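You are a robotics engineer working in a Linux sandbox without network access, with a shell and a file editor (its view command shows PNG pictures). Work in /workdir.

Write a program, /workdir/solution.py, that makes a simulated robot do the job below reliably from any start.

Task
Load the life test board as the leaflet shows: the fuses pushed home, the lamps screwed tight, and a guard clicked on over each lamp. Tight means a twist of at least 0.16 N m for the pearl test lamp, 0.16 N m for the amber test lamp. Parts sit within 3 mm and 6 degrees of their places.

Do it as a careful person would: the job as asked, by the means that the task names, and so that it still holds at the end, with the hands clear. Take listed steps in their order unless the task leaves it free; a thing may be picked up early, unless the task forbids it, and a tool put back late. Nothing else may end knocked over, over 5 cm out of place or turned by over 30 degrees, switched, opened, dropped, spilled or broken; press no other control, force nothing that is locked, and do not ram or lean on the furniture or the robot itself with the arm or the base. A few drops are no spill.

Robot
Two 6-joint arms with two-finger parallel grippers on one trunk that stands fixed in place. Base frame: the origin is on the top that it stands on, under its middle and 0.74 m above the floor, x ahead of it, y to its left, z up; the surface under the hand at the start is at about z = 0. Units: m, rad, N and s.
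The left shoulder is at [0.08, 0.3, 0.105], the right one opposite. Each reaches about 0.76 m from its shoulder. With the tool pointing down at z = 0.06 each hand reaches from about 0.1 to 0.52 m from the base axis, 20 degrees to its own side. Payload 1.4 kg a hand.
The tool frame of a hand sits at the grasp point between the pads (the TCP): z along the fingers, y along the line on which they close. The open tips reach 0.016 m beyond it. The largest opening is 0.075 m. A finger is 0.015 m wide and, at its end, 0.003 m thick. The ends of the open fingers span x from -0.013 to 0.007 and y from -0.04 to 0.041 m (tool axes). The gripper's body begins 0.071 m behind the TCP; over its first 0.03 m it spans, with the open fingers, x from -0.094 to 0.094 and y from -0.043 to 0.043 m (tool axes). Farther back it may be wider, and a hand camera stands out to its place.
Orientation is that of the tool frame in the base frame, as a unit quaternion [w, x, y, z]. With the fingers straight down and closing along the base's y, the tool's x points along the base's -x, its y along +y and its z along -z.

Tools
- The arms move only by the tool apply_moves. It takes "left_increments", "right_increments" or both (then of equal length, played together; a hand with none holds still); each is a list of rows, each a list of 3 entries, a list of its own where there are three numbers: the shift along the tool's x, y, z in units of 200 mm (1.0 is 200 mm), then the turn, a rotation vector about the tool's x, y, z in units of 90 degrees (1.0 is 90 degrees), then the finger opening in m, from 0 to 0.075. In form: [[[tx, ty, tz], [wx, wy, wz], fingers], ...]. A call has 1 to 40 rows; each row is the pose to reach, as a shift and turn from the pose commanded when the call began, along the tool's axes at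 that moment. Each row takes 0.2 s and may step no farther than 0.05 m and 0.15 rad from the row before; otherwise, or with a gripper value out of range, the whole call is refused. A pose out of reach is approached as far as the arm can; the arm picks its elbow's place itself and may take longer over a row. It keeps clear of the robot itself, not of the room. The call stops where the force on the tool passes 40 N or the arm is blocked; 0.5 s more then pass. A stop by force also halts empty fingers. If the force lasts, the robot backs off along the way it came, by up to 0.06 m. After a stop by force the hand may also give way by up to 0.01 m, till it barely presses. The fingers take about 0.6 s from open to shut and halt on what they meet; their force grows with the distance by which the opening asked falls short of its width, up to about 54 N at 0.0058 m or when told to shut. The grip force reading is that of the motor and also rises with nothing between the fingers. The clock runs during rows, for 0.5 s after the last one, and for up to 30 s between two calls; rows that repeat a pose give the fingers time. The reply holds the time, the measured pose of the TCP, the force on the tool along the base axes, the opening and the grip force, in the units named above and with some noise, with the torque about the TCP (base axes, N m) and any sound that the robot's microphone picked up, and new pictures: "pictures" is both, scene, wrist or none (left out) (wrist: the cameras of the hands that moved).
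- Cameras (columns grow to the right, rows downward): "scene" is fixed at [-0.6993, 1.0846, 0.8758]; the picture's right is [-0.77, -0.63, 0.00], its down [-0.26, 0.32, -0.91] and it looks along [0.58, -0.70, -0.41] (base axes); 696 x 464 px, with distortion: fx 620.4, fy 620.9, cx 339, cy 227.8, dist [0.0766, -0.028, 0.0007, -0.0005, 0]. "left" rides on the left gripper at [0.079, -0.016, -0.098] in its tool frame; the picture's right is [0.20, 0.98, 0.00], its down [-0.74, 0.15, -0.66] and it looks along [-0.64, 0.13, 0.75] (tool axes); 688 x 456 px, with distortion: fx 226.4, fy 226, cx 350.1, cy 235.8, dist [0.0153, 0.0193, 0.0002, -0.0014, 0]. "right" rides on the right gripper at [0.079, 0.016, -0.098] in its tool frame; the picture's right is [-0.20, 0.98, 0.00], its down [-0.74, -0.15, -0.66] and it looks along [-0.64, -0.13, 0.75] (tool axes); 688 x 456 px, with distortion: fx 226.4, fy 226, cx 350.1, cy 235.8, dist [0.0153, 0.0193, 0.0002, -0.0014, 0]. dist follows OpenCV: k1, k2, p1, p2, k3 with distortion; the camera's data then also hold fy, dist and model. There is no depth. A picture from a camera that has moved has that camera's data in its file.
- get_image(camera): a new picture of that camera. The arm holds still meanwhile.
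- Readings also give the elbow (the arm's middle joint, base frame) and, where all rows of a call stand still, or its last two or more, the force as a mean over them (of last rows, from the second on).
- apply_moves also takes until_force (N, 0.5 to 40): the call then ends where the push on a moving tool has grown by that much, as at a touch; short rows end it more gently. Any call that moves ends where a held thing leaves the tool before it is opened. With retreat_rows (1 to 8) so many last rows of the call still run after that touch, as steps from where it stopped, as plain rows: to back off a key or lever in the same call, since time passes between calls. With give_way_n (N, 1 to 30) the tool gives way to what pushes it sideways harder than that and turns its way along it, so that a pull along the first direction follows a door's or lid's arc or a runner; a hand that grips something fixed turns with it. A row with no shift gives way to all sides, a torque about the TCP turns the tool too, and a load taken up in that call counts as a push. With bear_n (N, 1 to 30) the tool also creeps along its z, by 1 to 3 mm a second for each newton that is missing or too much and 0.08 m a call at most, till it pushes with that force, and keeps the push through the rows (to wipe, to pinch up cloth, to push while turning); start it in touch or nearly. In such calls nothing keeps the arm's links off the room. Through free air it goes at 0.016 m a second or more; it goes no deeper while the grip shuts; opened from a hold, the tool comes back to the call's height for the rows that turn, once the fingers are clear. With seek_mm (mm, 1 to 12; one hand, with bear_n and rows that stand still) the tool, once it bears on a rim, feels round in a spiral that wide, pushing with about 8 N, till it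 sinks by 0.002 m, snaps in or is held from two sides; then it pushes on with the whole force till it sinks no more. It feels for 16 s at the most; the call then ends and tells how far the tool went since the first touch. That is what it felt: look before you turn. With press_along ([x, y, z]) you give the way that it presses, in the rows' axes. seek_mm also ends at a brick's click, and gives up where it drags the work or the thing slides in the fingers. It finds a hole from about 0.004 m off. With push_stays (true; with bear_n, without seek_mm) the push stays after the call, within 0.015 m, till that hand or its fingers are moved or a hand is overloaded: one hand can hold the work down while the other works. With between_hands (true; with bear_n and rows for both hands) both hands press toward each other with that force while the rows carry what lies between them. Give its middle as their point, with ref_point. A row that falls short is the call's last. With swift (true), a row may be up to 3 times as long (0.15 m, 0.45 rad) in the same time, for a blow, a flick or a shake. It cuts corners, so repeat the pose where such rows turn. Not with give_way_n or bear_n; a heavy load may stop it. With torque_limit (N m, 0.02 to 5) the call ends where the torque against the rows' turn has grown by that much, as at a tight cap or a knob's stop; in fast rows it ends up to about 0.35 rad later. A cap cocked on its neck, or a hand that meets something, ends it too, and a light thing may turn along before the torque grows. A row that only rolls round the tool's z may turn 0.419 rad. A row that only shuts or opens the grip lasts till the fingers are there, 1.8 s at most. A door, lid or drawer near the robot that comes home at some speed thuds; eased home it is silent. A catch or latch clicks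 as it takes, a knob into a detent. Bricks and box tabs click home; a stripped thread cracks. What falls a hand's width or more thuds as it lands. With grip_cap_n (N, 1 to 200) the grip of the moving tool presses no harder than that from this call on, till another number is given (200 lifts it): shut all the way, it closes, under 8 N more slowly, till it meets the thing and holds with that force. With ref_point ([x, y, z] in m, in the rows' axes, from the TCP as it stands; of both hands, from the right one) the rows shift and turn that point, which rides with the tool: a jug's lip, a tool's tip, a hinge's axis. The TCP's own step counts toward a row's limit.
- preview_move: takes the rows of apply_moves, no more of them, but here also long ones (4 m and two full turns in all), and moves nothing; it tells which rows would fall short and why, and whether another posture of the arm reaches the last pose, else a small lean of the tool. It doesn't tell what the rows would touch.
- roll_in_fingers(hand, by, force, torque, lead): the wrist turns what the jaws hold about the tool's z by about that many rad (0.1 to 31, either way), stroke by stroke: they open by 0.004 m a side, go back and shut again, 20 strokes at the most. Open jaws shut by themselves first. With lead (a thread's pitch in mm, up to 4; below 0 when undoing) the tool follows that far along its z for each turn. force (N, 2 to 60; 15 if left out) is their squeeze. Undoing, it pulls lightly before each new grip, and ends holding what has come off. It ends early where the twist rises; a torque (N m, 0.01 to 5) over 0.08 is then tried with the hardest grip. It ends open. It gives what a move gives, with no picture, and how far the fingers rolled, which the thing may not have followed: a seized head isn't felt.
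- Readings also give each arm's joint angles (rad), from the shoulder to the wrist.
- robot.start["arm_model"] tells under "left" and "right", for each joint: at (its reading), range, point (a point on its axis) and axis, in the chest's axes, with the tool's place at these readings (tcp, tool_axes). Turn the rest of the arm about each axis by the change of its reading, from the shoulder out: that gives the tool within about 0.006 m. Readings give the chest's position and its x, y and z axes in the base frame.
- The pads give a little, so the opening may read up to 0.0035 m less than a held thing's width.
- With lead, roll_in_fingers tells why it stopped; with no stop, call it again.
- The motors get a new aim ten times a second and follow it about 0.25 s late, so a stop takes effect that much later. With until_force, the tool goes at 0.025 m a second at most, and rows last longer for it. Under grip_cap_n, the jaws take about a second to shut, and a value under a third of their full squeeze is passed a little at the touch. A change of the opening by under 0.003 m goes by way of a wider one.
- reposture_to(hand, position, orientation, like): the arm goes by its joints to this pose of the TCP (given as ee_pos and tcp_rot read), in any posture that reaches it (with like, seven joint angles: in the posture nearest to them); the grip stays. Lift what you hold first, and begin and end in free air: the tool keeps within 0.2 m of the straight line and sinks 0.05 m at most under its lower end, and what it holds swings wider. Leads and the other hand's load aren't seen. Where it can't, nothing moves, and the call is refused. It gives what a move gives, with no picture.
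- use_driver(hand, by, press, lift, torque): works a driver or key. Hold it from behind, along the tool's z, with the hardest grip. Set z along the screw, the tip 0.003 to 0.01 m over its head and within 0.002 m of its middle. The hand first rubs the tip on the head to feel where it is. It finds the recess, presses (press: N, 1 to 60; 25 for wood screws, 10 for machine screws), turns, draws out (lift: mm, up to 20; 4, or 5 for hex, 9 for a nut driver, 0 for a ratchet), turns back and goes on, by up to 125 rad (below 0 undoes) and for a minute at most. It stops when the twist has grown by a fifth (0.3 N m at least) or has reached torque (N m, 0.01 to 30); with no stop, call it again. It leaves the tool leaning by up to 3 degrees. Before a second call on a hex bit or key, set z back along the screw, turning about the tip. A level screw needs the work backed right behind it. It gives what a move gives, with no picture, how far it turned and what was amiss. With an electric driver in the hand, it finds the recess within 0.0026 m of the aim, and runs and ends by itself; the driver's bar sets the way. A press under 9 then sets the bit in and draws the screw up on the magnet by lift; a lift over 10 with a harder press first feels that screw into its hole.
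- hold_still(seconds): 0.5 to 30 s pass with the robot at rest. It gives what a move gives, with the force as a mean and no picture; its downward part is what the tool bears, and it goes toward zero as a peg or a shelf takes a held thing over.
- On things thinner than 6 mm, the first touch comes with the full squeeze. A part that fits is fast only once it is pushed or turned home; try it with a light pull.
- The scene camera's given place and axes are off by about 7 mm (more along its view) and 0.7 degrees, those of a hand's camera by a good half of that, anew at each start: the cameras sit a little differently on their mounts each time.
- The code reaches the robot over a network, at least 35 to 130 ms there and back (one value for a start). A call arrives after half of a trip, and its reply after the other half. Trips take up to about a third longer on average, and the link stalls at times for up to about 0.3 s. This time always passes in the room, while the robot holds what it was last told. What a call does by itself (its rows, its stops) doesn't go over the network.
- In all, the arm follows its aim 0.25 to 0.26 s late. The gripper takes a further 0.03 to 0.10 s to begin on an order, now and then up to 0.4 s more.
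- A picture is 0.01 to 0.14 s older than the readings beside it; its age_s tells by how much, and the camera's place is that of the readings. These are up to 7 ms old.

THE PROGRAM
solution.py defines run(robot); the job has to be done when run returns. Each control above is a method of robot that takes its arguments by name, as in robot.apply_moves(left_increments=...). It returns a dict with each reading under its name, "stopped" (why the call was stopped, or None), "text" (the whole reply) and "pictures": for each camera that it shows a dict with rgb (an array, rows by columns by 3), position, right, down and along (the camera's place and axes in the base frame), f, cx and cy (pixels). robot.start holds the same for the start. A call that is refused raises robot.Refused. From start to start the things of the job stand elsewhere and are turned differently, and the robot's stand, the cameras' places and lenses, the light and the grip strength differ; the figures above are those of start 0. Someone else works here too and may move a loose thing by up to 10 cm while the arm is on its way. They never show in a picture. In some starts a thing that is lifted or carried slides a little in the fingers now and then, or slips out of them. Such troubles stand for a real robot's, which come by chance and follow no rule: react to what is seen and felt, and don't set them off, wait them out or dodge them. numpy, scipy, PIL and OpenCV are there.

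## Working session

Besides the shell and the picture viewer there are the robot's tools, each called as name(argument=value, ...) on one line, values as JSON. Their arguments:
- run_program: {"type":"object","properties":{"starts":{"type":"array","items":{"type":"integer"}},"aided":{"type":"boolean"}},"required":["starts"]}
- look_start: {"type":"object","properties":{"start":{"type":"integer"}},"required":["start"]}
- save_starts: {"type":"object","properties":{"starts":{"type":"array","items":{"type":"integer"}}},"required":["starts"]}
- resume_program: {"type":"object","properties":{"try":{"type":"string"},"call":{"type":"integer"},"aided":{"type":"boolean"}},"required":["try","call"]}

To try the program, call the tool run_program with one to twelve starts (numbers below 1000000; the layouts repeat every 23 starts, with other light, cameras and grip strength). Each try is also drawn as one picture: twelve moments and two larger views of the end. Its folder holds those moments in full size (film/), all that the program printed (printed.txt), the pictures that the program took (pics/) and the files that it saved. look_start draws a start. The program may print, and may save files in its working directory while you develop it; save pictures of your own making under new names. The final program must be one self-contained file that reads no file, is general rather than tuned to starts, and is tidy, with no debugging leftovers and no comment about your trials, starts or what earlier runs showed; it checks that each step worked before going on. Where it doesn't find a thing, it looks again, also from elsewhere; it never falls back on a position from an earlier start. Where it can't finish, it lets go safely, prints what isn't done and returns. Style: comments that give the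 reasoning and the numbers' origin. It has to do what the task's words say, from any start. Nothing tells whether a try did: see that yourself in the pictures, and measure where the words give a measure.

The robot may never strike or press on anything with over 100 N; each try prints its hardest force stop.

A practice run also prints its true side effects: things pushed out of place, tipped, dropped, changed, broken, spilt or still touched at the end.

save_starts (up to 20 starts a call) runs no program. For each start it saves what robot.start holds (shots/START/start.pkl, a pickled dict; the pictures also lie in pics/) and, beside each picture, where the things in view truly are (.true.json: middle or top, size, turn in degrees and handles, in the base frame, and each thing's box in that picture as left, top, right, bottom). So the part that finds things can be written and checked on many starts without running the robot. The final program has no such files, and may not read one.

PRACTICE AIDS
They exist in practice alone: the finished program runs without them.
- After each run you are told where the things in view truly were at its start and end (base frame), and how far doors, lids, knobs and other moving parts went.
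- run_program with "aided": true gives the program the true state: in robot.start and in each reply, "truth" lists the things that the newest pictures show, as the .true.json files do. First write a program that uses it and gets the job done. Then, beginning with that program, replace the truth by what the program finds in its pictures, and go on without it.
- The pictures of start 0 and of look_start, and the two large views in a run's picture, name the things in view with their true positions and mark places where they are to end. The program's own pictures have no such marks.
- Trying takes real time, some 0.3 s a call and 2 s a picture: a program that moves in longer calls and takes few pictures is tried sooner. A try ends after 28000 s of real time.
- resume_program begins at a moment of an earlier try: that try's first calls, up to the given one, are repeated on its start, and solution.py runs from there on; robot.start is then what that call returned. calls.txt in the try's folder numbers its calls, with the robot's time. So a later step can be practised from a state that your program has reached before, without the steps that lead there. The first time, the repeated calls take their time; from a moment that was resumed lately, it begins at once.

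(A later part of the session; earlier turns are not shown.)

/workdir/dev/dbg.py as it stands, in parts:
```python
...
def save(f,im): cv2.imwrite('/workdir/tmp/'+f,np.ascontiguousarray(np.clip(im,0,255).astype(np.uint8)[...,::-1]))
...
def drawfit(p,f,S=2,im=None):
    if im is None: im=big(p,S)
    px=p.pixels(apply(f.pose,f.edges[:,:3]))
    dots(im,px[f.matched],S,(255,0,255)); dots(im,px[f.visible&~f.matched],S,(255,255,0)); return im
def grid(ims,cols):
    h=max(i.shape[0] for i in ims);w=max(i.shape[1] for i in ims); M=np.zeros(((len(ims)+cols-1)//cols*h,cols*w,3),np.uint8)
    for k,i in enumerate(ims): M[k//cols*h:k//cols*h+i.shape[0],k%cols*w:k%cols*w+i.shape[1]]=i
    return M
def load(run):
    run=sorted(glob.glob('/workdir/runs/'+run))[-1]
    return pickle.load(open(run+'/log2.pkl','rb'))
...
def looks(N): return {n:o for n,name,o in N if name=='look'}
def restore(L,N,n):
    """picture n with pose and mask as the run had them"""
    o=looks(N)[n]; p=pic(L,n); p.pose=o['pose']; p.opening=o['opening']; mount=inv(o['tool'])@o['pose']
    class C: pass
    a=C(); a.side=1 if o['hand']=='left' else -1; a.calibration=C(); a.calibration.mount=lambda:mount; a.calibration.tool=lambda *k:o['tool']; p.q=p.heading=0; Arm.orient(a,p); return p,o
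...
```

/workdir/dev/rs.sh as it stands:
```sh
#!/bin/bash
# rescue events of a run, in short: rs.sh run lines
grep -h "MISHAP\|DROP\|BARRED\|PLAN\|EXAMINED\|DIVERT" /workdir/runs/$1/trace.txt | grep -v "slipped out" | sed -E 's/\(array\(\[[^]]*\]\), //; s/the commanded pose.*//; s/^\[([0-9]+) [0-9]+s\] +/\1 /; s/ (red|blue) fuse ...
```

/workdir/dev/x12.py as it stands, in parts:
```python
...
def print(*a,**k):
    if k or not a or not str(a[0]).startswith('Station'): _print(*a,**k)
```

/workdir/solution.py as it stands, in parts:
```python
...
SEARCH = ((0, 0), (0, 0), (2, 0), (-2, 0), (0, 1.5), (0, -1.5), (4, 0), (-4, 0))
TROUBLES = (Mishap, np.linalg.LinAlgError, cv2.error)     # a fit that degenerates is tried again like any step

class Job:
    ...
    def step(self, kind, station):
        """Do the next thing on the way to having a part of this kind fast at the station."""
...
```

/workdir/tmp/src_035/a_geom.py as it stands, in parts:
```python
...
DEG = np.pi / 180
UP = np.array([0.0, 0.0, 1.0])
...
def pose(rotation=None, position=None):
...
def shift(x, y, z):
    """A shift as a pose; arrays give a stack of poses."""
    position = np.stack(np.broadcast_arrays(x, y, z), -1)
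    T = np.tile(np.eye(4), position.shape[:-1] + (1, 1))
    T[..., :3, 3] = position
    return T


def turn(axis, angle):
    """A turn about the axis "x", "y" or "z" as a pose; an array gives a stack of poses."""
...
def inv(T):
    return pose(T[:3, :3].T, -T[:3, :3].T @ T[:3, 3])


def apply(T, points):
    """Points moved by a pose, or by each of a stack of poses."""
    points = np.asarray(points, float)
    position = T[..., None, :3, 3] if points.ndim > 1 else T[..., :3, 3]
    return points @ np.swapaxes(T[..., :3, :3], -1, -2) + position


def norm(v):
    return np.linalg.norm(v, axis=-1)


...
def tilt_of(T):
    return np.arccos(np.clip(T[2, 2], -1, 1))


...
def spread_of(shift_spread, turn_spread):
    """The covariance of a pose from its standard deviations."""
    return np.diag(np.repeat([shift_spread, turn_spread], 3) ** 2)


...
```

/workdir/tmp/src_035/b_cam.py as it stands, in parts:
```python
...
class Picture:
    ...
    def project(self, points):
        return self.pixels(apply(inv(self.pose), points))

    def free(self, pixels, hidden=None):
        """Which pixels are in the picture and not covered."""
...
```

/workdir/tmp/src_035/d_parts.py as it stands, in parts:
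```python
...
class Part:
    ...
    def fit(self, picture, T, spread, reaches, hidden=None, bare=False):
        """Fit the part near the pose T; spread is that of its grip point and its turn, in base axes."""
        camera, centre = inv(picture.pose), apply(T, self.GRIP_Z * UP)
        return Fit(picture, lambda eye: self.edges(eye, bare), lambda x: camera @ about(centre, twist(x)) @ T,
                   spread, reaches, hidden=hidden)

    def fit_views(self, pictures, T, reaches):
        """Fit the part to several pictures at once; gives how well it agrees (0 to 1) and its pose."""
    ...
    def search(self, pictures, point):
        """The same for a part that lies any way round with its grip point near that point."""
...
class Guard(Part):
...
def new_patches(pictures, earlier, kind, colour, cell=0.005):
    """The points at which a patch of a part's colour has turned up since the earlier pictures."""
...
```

View /workdir/runs/036_start116/film.png

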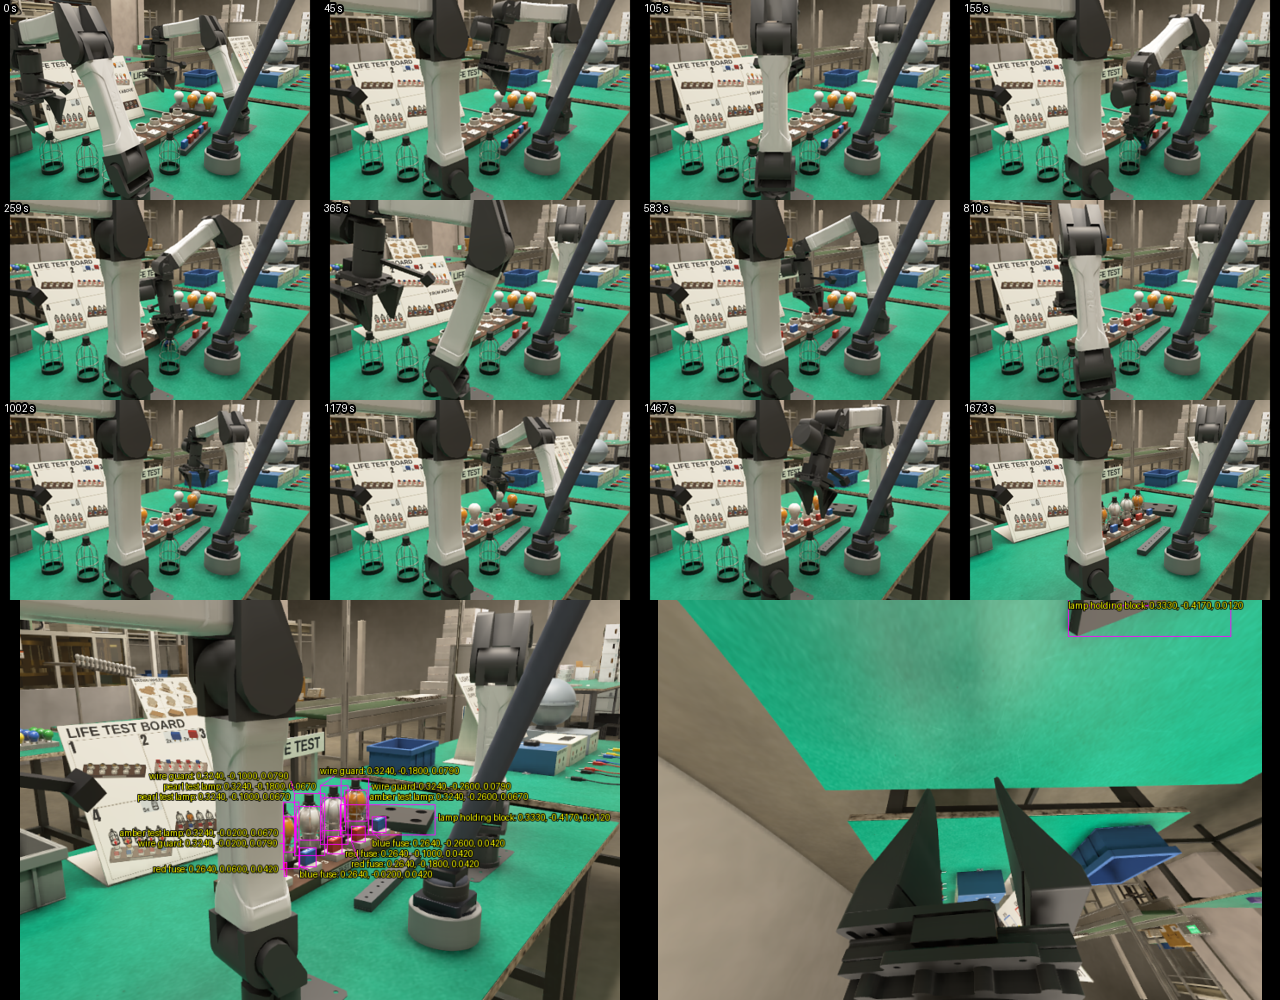

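```bash
cd /workdir && cat dev/rs2.sh; cat dev/ev.sh; ls runs/036_start116 | head; cat tmp/t_g4.py; cat dev/show.py
```

```text
#!/bin/bash
for d in /workdir/runs/$1_*; do s=$(basename $d); echo "== $s"; /workdir/dev/rs.sh $s ${2:-24} | sed -E 's/ (pearl|amber) lamp/ L/g; s/ guard//g; s/ hand does not get to its place/ stuck/g; s/lies too awkwardly in the hand/awk/g; s/DROP \[[^]]*\]/DROP/g; s/(to [0-9]) \[[^]]*\]/\1/g; s/PLAN . //g'; done
#!/bin/bash
# events of runs
for d in "$@"; do echo "== $d"; grep -h "MISHAP\|DROP\|BARRED\|GONE\|Traceback\|Error\|<.*>\|NOTE" $d/trace.txt | grep -v "{'heard': 'snap'}\|{'heard': 'click'}\|torque grew\|<preview_move>" | cut -c1-${W:-150} | awk '{k=$0; sub(/^\[[^]]*\]/,"",k); if(k==p){c++} else {if(c)print "   x"c+1; c=0; print}; p=k} END{if(c)print "   x"c+1}' | head -${N:-14}; done
calls.txt
film
film.png
log2.pkl
pics
printed.txt
solution.py
trace.txt
exec(open('/workdir/dev/dbg.py').read())
ims=[]; g=Guard('black',None); around = np.vstack([np.eye(3), -np.eye(3)])
for run,n1,c,tl in (('034_start96',75,[0.351,0.373,0.042],75),('034_start110',75,[0.193,0.235,0.042],76)):
    L,N=load(run); lk=looks(N); ns=[n for n in lk if n<=n1]; far=[n for n in ns if lk[n].get('tag')]
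    ps=[restore(L,N,n)[0] for n in far[-10:]]; o=lk[ns[-1]]; first=[restore(L,N,n)[0] for n in far[:10]]
    B=o['board']; W=shift(.3,round(B[1,3]*20)/20,0)@inv(B); c=apply(inv(W),np.array(c))
    views = sorted((p for p in ps if apply(inv(p.pose), c)[2] > 0.05 and p.free(p.project(c + 0.05 * around)).all()), key=lambda p: norm(p.pose[:3, 3] - c))[:3]
    a,T=max((g.fit_views(views,shift(*c)@turn('z',h*DEG)@turn('y',tl*DEG)@shift(0,0,-.057),(4,3,2)) for h in range(0,360,8)),key=lambda x:x[0]); k=apply(T,.108*UP); print(a,tilt_of(T)/DEG,k,T[:3,3])
    pts=new_patches(ps,first,Guard,'black'); print([(i,(p*1e3).round().tolist()) for i,p in enumerate(pts) if norm(p-c)<.1])
    a1,T1=g.search(ps,k); print('from true knob',a1,tilt_of(T1)/DEG)
    for p in views:
        x=g.fit(p,T,spread_of(.001,.01),[2],bare=True); u,v=(p.project(c[None])[0]*1.5).astype(int); ims.append(drawfit(p,x,1.5)[max(v-110,0):v+110,max(u-110,0):u+110])
save('m.png',grid(ims,6))
# show.py run n[,n...] [crop scale]: pictures of a run, whole or cropped round the fingertips
exec(open('/workdir/dev/dbg.py').read())
ims=[]; args=sys.argv[1:]; S=float(args.pop(0)); cols=int(args.pop(0))
for a in args:
    run,ns=a.split(':'); L,N=load(run)
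    for n in ns.split(','):
        n=int(n)
        while not L[n][2].get('pictures'): n-=1
        p=pic(L,n); im=big(p,S)
        if S>1: cy,cx=int(215*S),int(345*S); im=np.ascontiguousarray(im[max(cy-190,0):cy+190,cx-220:cx+220])
        cv2.putText(im,'%s:%d'%(run[-2:],n),(3,14),0,.5,(255,255,0)); ims.append(im)
save('m.png',grid(ims,cols))
```

```bash
cd /workdir && cat dev/dbg.py; dev/rs.sh 035_start115 40 | cut -c1-600; echo; dev/rs.sh 036_start116 60 | cut -c1-2500; cat runs/035_start115/printed.txt | head -20
```

```text
import glob,pickle,time,sys,json,os
for _f in sorted(glob.glob('/workdir/src/[a-y]_*.py')): exec(compile(open(_f).read(),_f,'exec'))
np.set_printoptions(precision=4,suppress=True,linewidth=220)
def save(f,im): cv2.imwrite('/workdir/tmp/'+f,np.ascontiguousarray(np.clip(im,0,255).astype(np.uint8)[...,::-1]))
def views(run,h):
    L=pickle.load(open('/workdir/runs/'+run+'/log.pkl','rb')); out=[]; last={}
    for n,(name,kw,r,cmd) in enumerate(L):
        last={**last,**r}
        if h in (r.get('pictures') or {}):
            c=Picture(r['pictures'][h]); c.r=last; c.n=n; c.q=np.array(last[h+'_joint angles'])[[0,1,3,4,5,6]]; c.cmd=cmd[h]; c.opening=last[h+'_grip_width']
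            c.tool=pose(Rotation.from_quat(last[h+'_tcp_rot'],scalar_first=True).as_matrix(),last[h+'_ee_pos']); out.append(c)
    return out
def big(p,S=2): return cv2.resize(p.rgb,None,fx=S,fy=S,interpolation=cv2.INTER_CUBIC).clip(0,255).astype(np.uint8)
def dots(im,px,S=2,col=(255,0,255),r=16):
    for p in px:
        if np.abs(p).max()<3000: cv2.circle(im,tuple(np.round(((p+.5)*S-.5)*16).astype(int).tolist()),r,col,-1,cv2.LINE_AA,4)
    return im
def drawfit(p,f,S=2,im=None):
    if im is None: im=big(p,S)
    px=p.pixels(apply(f.pose,f.edges[:,:3]))
    dots(im,px[f.matched],S,(255,0,255)); dots(im,px[f.visible&~f.matched],S,(255,255,0)); return im
def grid(ims,cols):
    h=max(i.shape[0] for i in ims);w=max(i.shape[1] for i in ims); M=np.zeros(((len(ims)+cols-1)//cols*h,cols*w,3),np.uint8)
    for k,i in enumerate(ims): M[k//cols*h:k//cols*h+i.shape[0],k%cols*w:k%cols*w+i.shape[1]]=i
    return M
def load(run):
    run=sorted(glob.glob('/workdir/runs/'+run))[-1]
    return pickle.load(open(run+'/log2.pkl','rb'))
def pic(L,n,cam=None):
    ps=L[n][2]['pictures']; p=ps[cam] if cam else list(ps.values())[0]
    return Picture({**p,'rgb':cv2.imdecode(p['rgb'],1)})
def note(*a): print(*a)
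def keep(*a): pass
def truth(*a): return ''
def looks(N): return {n:o for n,name,o in N if name=='look'}
def restore(L,N,n):
    """picture n with pose and mask as the run had them"""
    o=looks(N)[n]; p=pic(L,n); p.pose=o['pose']; p.opening=o['opening']; mount=inv(o['tool'])@o['pose']
    class C: pass
    a=C(); a.side=1 if o['hand']=='left' else -1; a.calibration=C(); a.calibration.mount=lambda:mount; a.calibration.tool=lambda *k:o['tool']; p.q=p.heading=0; Arm.orient(a,p); return p,o
KIND={k.name:k for k in KINDS}
def T_of(r,h): return pose(Rotation.from_quat(r[h+'_tcp_rot'],scalar_first=True).as_matrix(),r[h+'_ee_pos'])
def moves(L):
    ch={h:Chain(L[0][2],h) for h in HANDS}; aim={}; q={h:ch[h].solve(T_of(L[0][2],h)) for h in HANDS}; out=[]
    for n,(name,kw,r) in enumerate(L):
        if name=='reposture_to':
            h=kw['hand']; aim[h]=pose(Rotation.from_quat(kw['orientation'],scalar_first=True).as_matrix(),kw['position']); q[h]=ch[h].solve(T_of(r,h))
        elif name=='apply_moves':
            h='left' if 'left_increments' in kw else 'right'; rows=kw[h+'_increments']; a0=ch[h].solve(aim[h])
            aim[h]=aim[h]@pose(rot(np.array(rows[-1][1])*np.pi/2),np.array(rows[-1][0])*.2); q1=ch[h].solve(T_of(r,h))
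            out.append(dict(n=n,h=h,rows=len(rows),a0=a0,a1=ch[h].solve(aim[h]),q0=q[h],q1=q1,F=np.array(r[h+'_ft_force']),stopped=r['stopped'],fingers=rows[-1][2],chain=ch[h])); q[h]=q1
    return out
class Replay:
    """a robot that gives back the replies of a run"""
    class Refused(Exception): pass
    def __init__(s,L): s.L=L; s.n=0; s.start=L[0][2]
    def __getattr__(s,name):
        def f(**kw):
            s.n+=1; assert s.L[s.n][0]==name,(s.n,name,s.L[s.n][0]); r=dict(s.L[s.n][2])
            if r.get('pictures'): r['pictures']={c:{**p,'rgb':cv2.imdecode(p['rgb'],1)} for c,p in r['pictures'].items()}
            return r
        return f
class Halt(Exception): pass
def replay(run,upto,exp=None,quiet=True):
    """the Job as it was when it made call number upto"""
    L,N=load(run); R=Replay(L[:upto]); g=globals(); jobs=[]
    if exp: exec(open('/workdir/dev/'+exp).read(),g)
    init=Job.__init__
    def spy(s,r): jobs.append(s); init(s,r)
    Job.__init__=spy; n=g['note']
    if quiet: g['note']=lambda *a:None
    try: g['run'](R)
    except IndexError:
        if R.n<upto: raise
    finally: Job.__init__=init; g['note']=n
    return jobs[0]
26 PLAN 5 right amber lamp [ 302 -503.9] yaw -30 tilt 8 to 4 [ 320 -362.6] cost 3 |46 DROP amber lamp [ 313 -359 136.3]|77 EX amber lamp 0.87 [0.324, -0.36, 0.076] tilt 0/0.8|77 PLAN 1 left guard [209 202.2] yaw -75 tilt 30 to 0 [321 -42.6] cost 15 |98 DROP guard [319 -37 247.4]|126 EX guard 0 [0.208, 0.101, 0.057] tilt 0/0.3|132 EX guard 0.27 [0.298, 0.086, 0.057] tilt 0/73.9|160 EX guard 0.12 [0.414, 0.091, 0.057] tilt 0/62.2|166 EX guard 0.22 [0.113, 0.084, 0.057] tilt 0/66.9|171 EX guard 0 [0.113, 0.084, 0.057] tilt 0/68.3|171 PLAN 4 right guard [109 83.7] yaw 75 tilt 18 to 3 [ 320 -282.6]

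26 PLAN 1 left yaw -90 tilt 0 to 0 [267 62.9] cost 18 |53 PLAN 5 right yaw 0 tilt 0 to 4 [ 268 -257.1] cost 12 |78 PLAN 2 right yaw 90 tilt 0 to 1 [267 -17.1] cost 7 |92 ! right arm was stopped in row 13 (right hand): the held thing left the tool; |93 DROP [268 -22 87.7]|125 EX 0 '')|125 PLAN 2 right yaw 180 tilt -70 to None [ 199 -579.1] lying cost 32 |150 PLAN 2 right yaw 180 tilt -52 to None [ 155 -150.8] cost 10 |178 ! right hand does not get to its place|180 BARRED|180 ! lies too awkwardly in the hand|181 ! lies too awkwardly in the hand|182 DIVERT None [ 90 -617 7.]|183 BARRED|183 ! lies too awkwardly in the hand|184 DIVERT None [ 120 -647 7.]|185 BARRED|185 ! lies too awkwardly in the hand|186 DIVERT None [ 90 -677 7.]|187 BARRED|187 ! lies too awkwardly in the hand|193 ! had to be laid aside|223 EX 1.03 '')|223 PLAN 2 right yaw 180 tilt -44 to None [ 155 -150.8] cost 11 |224 BARRED|224 PLAN 2 right yaw 180 tilt -58 to None [ 117 -500.] lying cost 28 |249 PLAN 2 right yaw 0 tilt 52 to 3 [ 267 -177.1] cost 10 |278 PLAN 2 right yaw 0 tilt 0 to 1 [267 -17.1] cost -2 |303 PLAN 4 right yaw 0 tilt -10 to 3 [ 267 -177.1] cost 12 |328 PLAN 3 right yaw 90 tilt 0 to 2 [267 -97.1] cost 7 |351 PLAN 1 right pearl lamp [ 278 -473.9] yaw -45 tilt 16 to 0 [327 63.1] cost 5 |448 PLAN 2 right amber lamp [ 256 -400.5] yaw -30 tilt 8 to 1 [327 -16.9] cost 2 |540 PLAN 3 right pearl lamp [ 350 -450.1] yaw -30 tilt 8 to 2 [327 -96.9] cost 3 |625 PLAN 4 right pearl lamp [ 411 -391.1] yaw -15 tilt 8 to 3 [ 327 -176.9] cost 1 |707 PLAN 5 right amber lamp [ 327 -377.5] yaw -15 tilt 0 to 4 [ 328 -256.9] cost 1 |775 PLAN 5 right guard [107 112.7] yaw 90 tilt 24 to 4 [ 328 -256.9] cost 18 |801 PLAN 4 right guard [219 165 ] yaw 75 tilt 24 to 3 [ 327 -176.9] cost 16 |824 PLAN 3 right guard [161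 273.5] yaw 105 tilt 42 to 2 [327 -96.9] cost 13 |851 PLAN 2 left guard [262 273.8] yaw -15 tilt 30 to 1 [327 -16.9] cost 5 |880 PLAN 1 left guard [372 308.2] yaw 0 tilt 24 to 0 [327 63.1] cost 2 
lamp: guard:+missing guard:+missing
```

```bash
cd /workdir/tmp && cat > t_g5.py <<'E'
exec(open('/workdir/dev/dbg.py').read())
ims=[]; g=Guard('black',None); around = np.vstack([np.eye(3), -np.eye(3)])
for run,n1,c,tl in (('035_start115',160,[0.161,0.02,0.028],91),('035_start115',160,[0.249,0.032,0.028],91)):
    L,N=load(run); lk=looks(N); ns=[n for n in lk if n<=n1]; far=[n for n in ns if lk[n].get('tag')]
    ps=[restore(L,N,n)[0] for n in far[-20:]]; o=lk[ns[-1]]; first=[restore(L,N,n)[0] for n in far[:10]]
    B=o['board']; W=shift(.3,round(B[1,3]*20)/20,0)@inv(B); c=apply(inv(W),np.array(c))
    views = sorted((p for p in ps if apply(inv(p.pose), c)[2] > 0.05 and p.free(p.project(c + 0.05 * around)).all()), key=lambda p: norm(p.pose[:3, 3] - c))[:3]
    a,T=max((g.fit_views(views,shift(*c)@turn('z',h*DEG)@turn('y',tl*DEG)@shift(0,0,-.057),(4,3,2)) for h in range(0,360,8)),key=lambda x:x[0]); k=apply(T,.108*UP); print(a,tilt_of(T)/DEG,k,T[:3,3])
    pts=new_patches(ps,first,Guard,'black'); print(len(pts),[(i,(p*1e3).round().tolist()) for i,p in enumerate(pts) if norm(p-c)<.1])
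    a1,T1=g.search(ps,k); print('from true knob',a1,tilt_of(T1)/DEG)
    for p in views:
        x=g.fit(p,T,spread_of(.001,.01),[2],bare=True); u,v=(p.project(c[None])[0]*2.5).astype(int); ims.append(drawfit(p,x,2.5)[max(v-180,0):v+180,max(u-200,0):u+200])
save('m.png',grid(ims,3))
E
OMP_NUM_THREADS=1 python3 t_g5.py
```

```text
0.06535063998557779 91.91860314251942 [ 0.1617 -0.0334  0.0291] [0.1573 0.0745 0.0327]
16 []
from true knob 0.23961901328045193 88.31000107300234
0.12576254074159657 90.30678177140145 [ 0.2206 -0.015   0.023 ] [0.2742 0.0787 0.0235]
16 []
from true knob 0.2751937984496124 92.76743912304467
```

View /workdir/tmp/m.png

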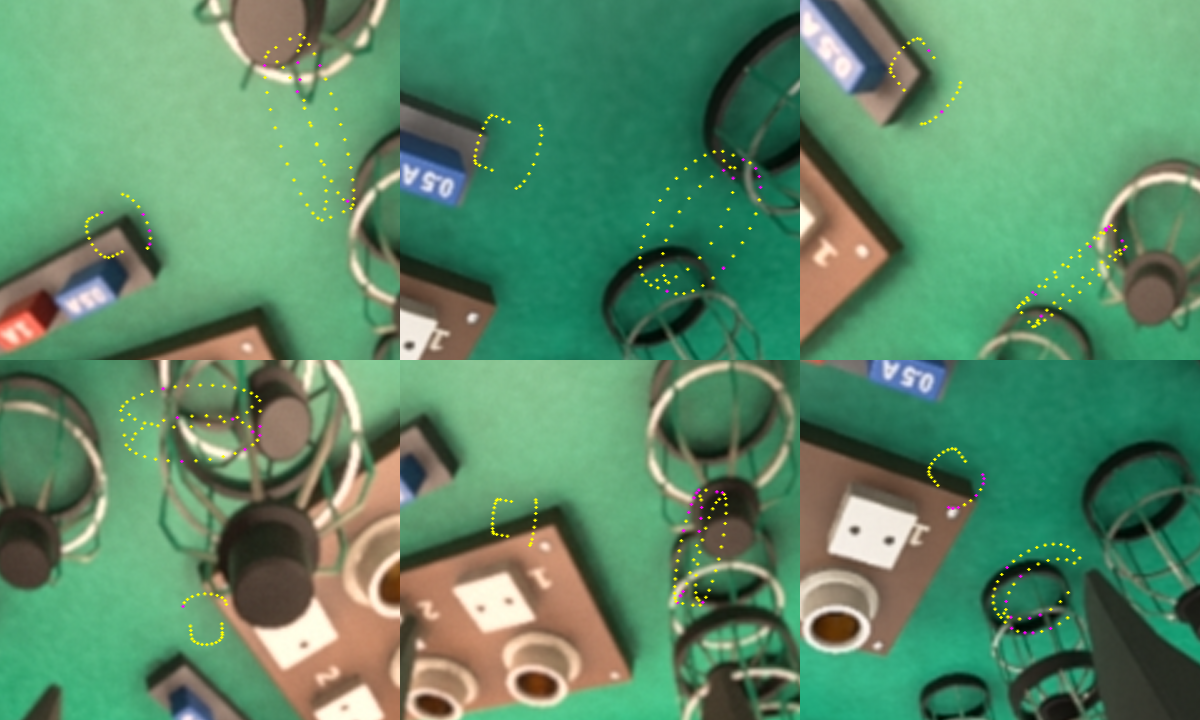

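```bash
cd /workdir && cat dev/x12.py; grep -n "DROP\|MISHAP\|EX\|STRAY\|PLAN" runs/035_start115/trace.txt | cut -c1-330 | head -40; python3 - <<'E'
exec(open('/workdir/dev/dbg.py').read())
L,N=load('035_start115'); lk=looks(N); print([n for n in lk if lk[n].get('tag')])
E
```

```text
def run(robot):
    job=Job(robot); b=job.bench; rng=np.random.default_rng(int(robot.start['pictures']['scene']['f']*1000))
    for a in b.arms: a.relax()
    b.survey(); pending=[]; travel=b.travel
    def slippery(arm,goal,opening=None):
        if arm.held and pending:
            pending.clear(); f=arm.follow
            def cut(route,**kw):
                P=np.vstack([arm.q,route]); s=rng.uniform(.2,.97)*(len(P)-1); i=int(s)
                return f(list(P[1:i+1])+[P[i]+(s-i)*(P[i+1]-P[i])],**kw)
            arm.follow=cut
            try: travel(arm,goal,opening)
            finally: arm.follow=f
            arm.grip(arm.opening+.012); arm.follow([arm.joints_leaning(shift(0,0,.02)@arm.tool)]); arm.grip(0)
        travel(arm,goal,opening)
    b.travel=slippery; out=[]
    for kind,st in zip((Lamp,Guard,Guard),rng.permutation(5).tolist()):
        pending.append(1); job.dead_ends=0
        for _ in range(16):
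            held=any(a.held for a in b.arms); fallen=[p for p in b.parts if p.fallen and isinstance(p,kind)]
            if _ and not (pending or held or job.troubled or job.searching):
                if not fallen or job.dead_ends or all(np.isinf(plan_rescue(b,f,st).cost) for f in fallen): break
            job.step(kind,st)
        out.append('%s:%s%s'%(kind.name,'+fallen'*len(fallen),'+missing'*sum(k is kind for k,c in b.missing())))
        if any(a.held for a in b.arms): break
    note('NOTE',*out); print(*out)
_print=print
def print(*a,**k):
    if k or not a or not str(a[0]).startswith('Station'): _print(*a,**k)
34:[26 43s] PLAN 5 right amber lamp [ 302.6 -503.9] yaw -30 tilt 8 to 4 [ 320.4 -362.6]  cost 3.1 
47:[46 88s] DROP amber lamp [ 313.2 -359.4  136.3]
48:[46 88s] MISHAP the amber lamp slipped out of the fingers
63:[77 150s]    EXAMINED amber lamp 0.87 (array([ 320.6, -361.9,   33.1]), 'TRUE [0.324, -0.36, 0.076] err [-0.2  0.3  1. ] tilt 0/0.8 yaw 26/-15.0')
64:[77 150s] PLAN 1 left guard [209.7 202.2] yaw -75 tilt 30 to 0 [321.1 -42.6]  cost 15.0 
77:[98 198s] DROP guard [319.4 -37.8 247.4]
78:[98 198s] MISHAP the guard slipped out of the fingers
93:[126 280s]    EXAMINED guard 0.5 (array([206.2,  98.2,  -0.6]), 'TRUE [0.208, 0.101, 0.057] err [ 1.  -0.4 -0.6] tilt 0/0.3 yaw 23/75.4')
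97:[132 303s]    EXAMINED guard 0.27 (array([406.4,  88.7,  17.9]), 'TRUE [0.298, 0.086, 0.057] err [ 56.2   6.  -23.3] tilt 0/73.9 yaw -23/179.5')
112:[160 399s]    EXAMINED guard 0.12 (array([ 465.1, -547.4,   15. ]), 'TRUE [0.414, 0.091, 0.057] err [   6.5 -621.7  -15.4] tilt 0/62.2 yaw -18/167.2')
115:[166 422s]    EXAMINED guard 0.22 (array([116. , 339.4,  52.4]), 'TRUE [0.113, 0.084, 0.057] err [-47.4 256.7  17.8] tilt 0/66.9 yaw -9/-179.1')
118:[171 442s]    EXAMINED guard 0.2 (array([ 111.7, -341.9,   51.1]), 'TRUE [0.113, 0.084, 0.057] err [ -50.7 -425.9   15.2] tilt 0/68.3 yaw -9/-178.3')
119:[171 442s] PLAN 4 right guard [109.7  83.7] yaw 75 tilt 18 to 3 [ 320.6 -282.6]  cost 11.4 
132:[191 487s] DROP guard [ 319.1 -285.   247.6]
133:[191 487s] MISHAP the guard slipped out of the fingers
149:[220 571s]    EXAMINED guard 0.22 (array([390.4,  83.9,  33.9]), 'TRUE [0.414, 0.091, 0.057] err [-74.9 -22.3 -28.7] tilt 0/95.6 yaw -18/-161.5')
153:[228 595s]    EXAMINED guard 0.18 (array([ 321.8, -402. ,   27.8]), 'TRUE [0.249, 0.032, 0.029] err [  65.4 -487.1   -5.7] tilt 91/94.6 yaw 196/-101.4')
168:[257 694s]    EXAMINED guard 0.12 (array([ 463.3, -546.1,   18.7]), 'TRUE [0.249, 0.032, 0.029] err [ 164.2 -569.8    6.8] tilt 91/72.5 yaw 196/174.9')
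171:[263 714s]    EXAMINED guard 0.22 (array([114.3, 339.6,  51. ]), 'TRUE [0.208, 0.1, 0.057] err [-144.1  242.6   16.3] tilt 0/66.9 yaw 22/179.3')
[7, 9, 11, 13, 15, 18, 20, 22, 24, 26, 52, 54, 56, 58, 60, 63, 65, 67, 69, 71, 100, 102, 104, 106, 108, 111, 113, 115, 117, 119, 135, 137, 139, 141, 143, 146, 148, 150, 152, 154, 194, 196, 198, 200, 202, 205, 207, 209, 211, 213, 232, 234, 236, 238, 240, 243, 245, 247, 249, 251]
```

View /workdir/runs/035_start115/film.png

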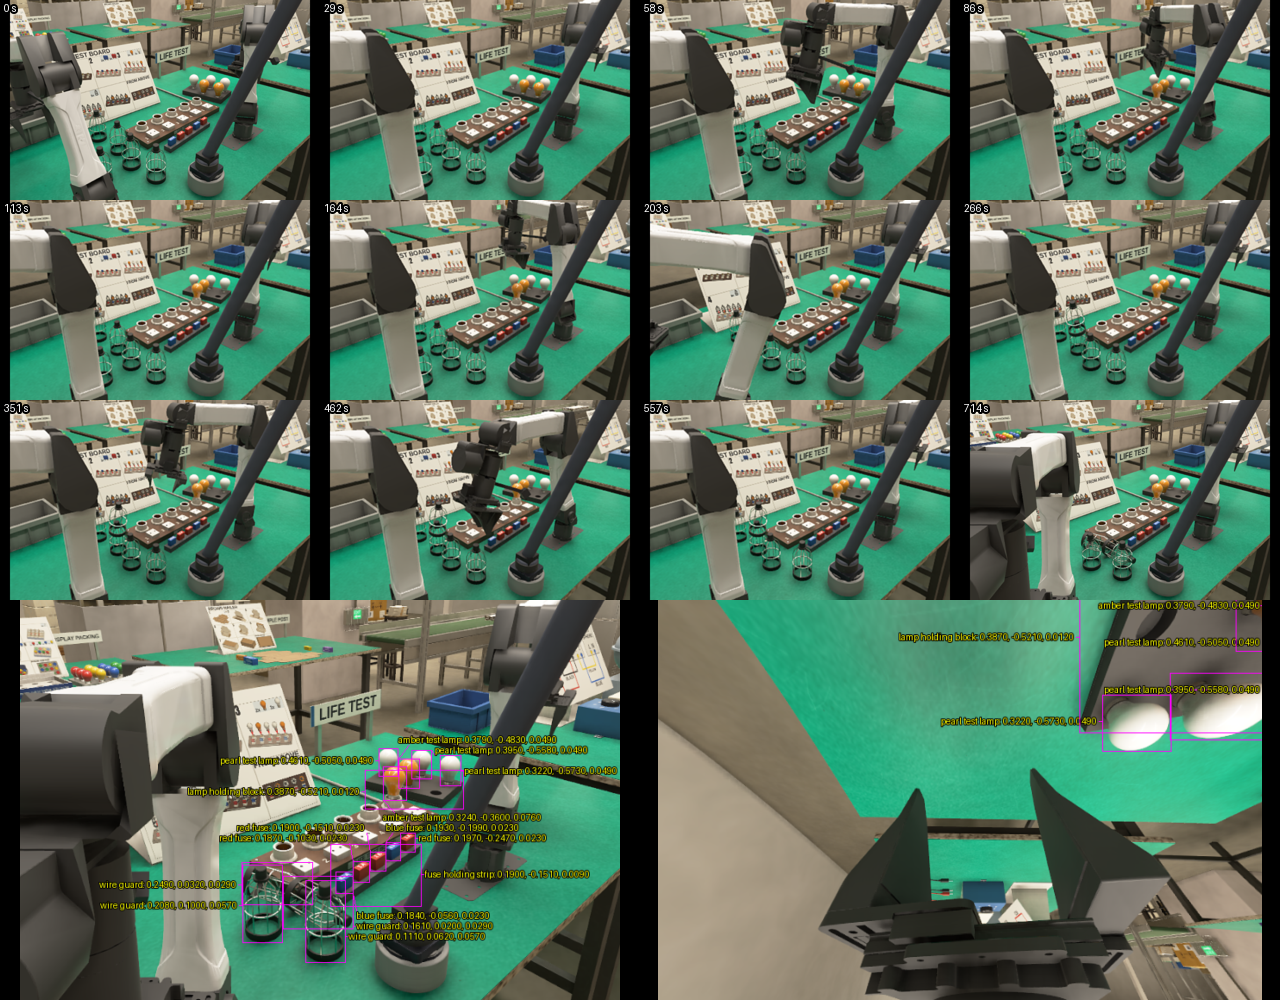

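```bash
cd /workdir/tmp && sed -i "s/,160,/,252,/g; s/far\[-20:\]/far[-10:]/" t_g5.py && OMP_NUM_THREADS=1 python3 t_g5.py
```

```text
0.5658914728682171 89.71657939307677 [0.107  0.0155 0.0296] [0.2148 0.0205 0.0291]
16 [(3, [205.0, 20.0, 25.0])]Traceback (most recent call last):
  File "/workdir/tmp/t_g5.py", line 10, in <module>
    a1,T1=g.search(ps,k); print('from true knob',a1,tilt_of(T1)/DEG)
                                                    ~~~~~~~^^^^
  File "/workdir/src/a_geom.py", line 103, in tilt_of
    return np.arccos(np.clip(T[2, 2], -1, 1))
                             ~^^^^^^
TypeError: 'NoneType' object is not subscriptable
```

View /workdir/tmp/m.png

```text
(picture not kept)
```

```bash
cd /workdir/tmp && python3 - <<'E'
p='/workdir/src/'
import glob
for f in glob.glob(p+'*.py'):
    s=open(f).read()
    old='TROUBLES = (Mishap, np.linalg.LinAlgError, cv2.error)     # a fit that degenerates is tried again like any step'
    if old in s:
        s=s.replace(old,'# A fit that degenerates raises one of the numerical errors, and is tried again like any step.\nTROUBLES = (Mishap, ValueError, np.linalg.LinAlgError, cv2.error)')
        open(f,'w').write(s); print('edited',f)
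E
cd /workdir && python3 dev/final.py && python3 -c "import solution" && grep -n "open(\|pickle\|import " solution.py && md5sum solution.py && cp solution.py tmp/final_037.py
```

```text
edited /workdir/src/i_run.py
unused: []
undefined: []
  local unused in by_marks {'pictures'}
  local unused in width {'grasp'}
  local unused in opening {'grasp'}
  local unused in edges {'bare'}
  local unused in cover {'picture', 'T', 'mask'}
2279 lines; over 120: []
blank runs: 0 leftovers: []
14:import re
15:from collections import namedtuple
16:from itertools import product
18:import cv2
19:import numpy as np
20:from scipy.ndimage import gaussian_filter1d
21:from scipy.optimize import linear_sum_assignment
22:from scipy.sparse.csgraph import dijkstra
23:from scipy.spatial.transform import Rotation
46f0e3a9c810fae1e7f85a766a9f8c70  solution.py
```

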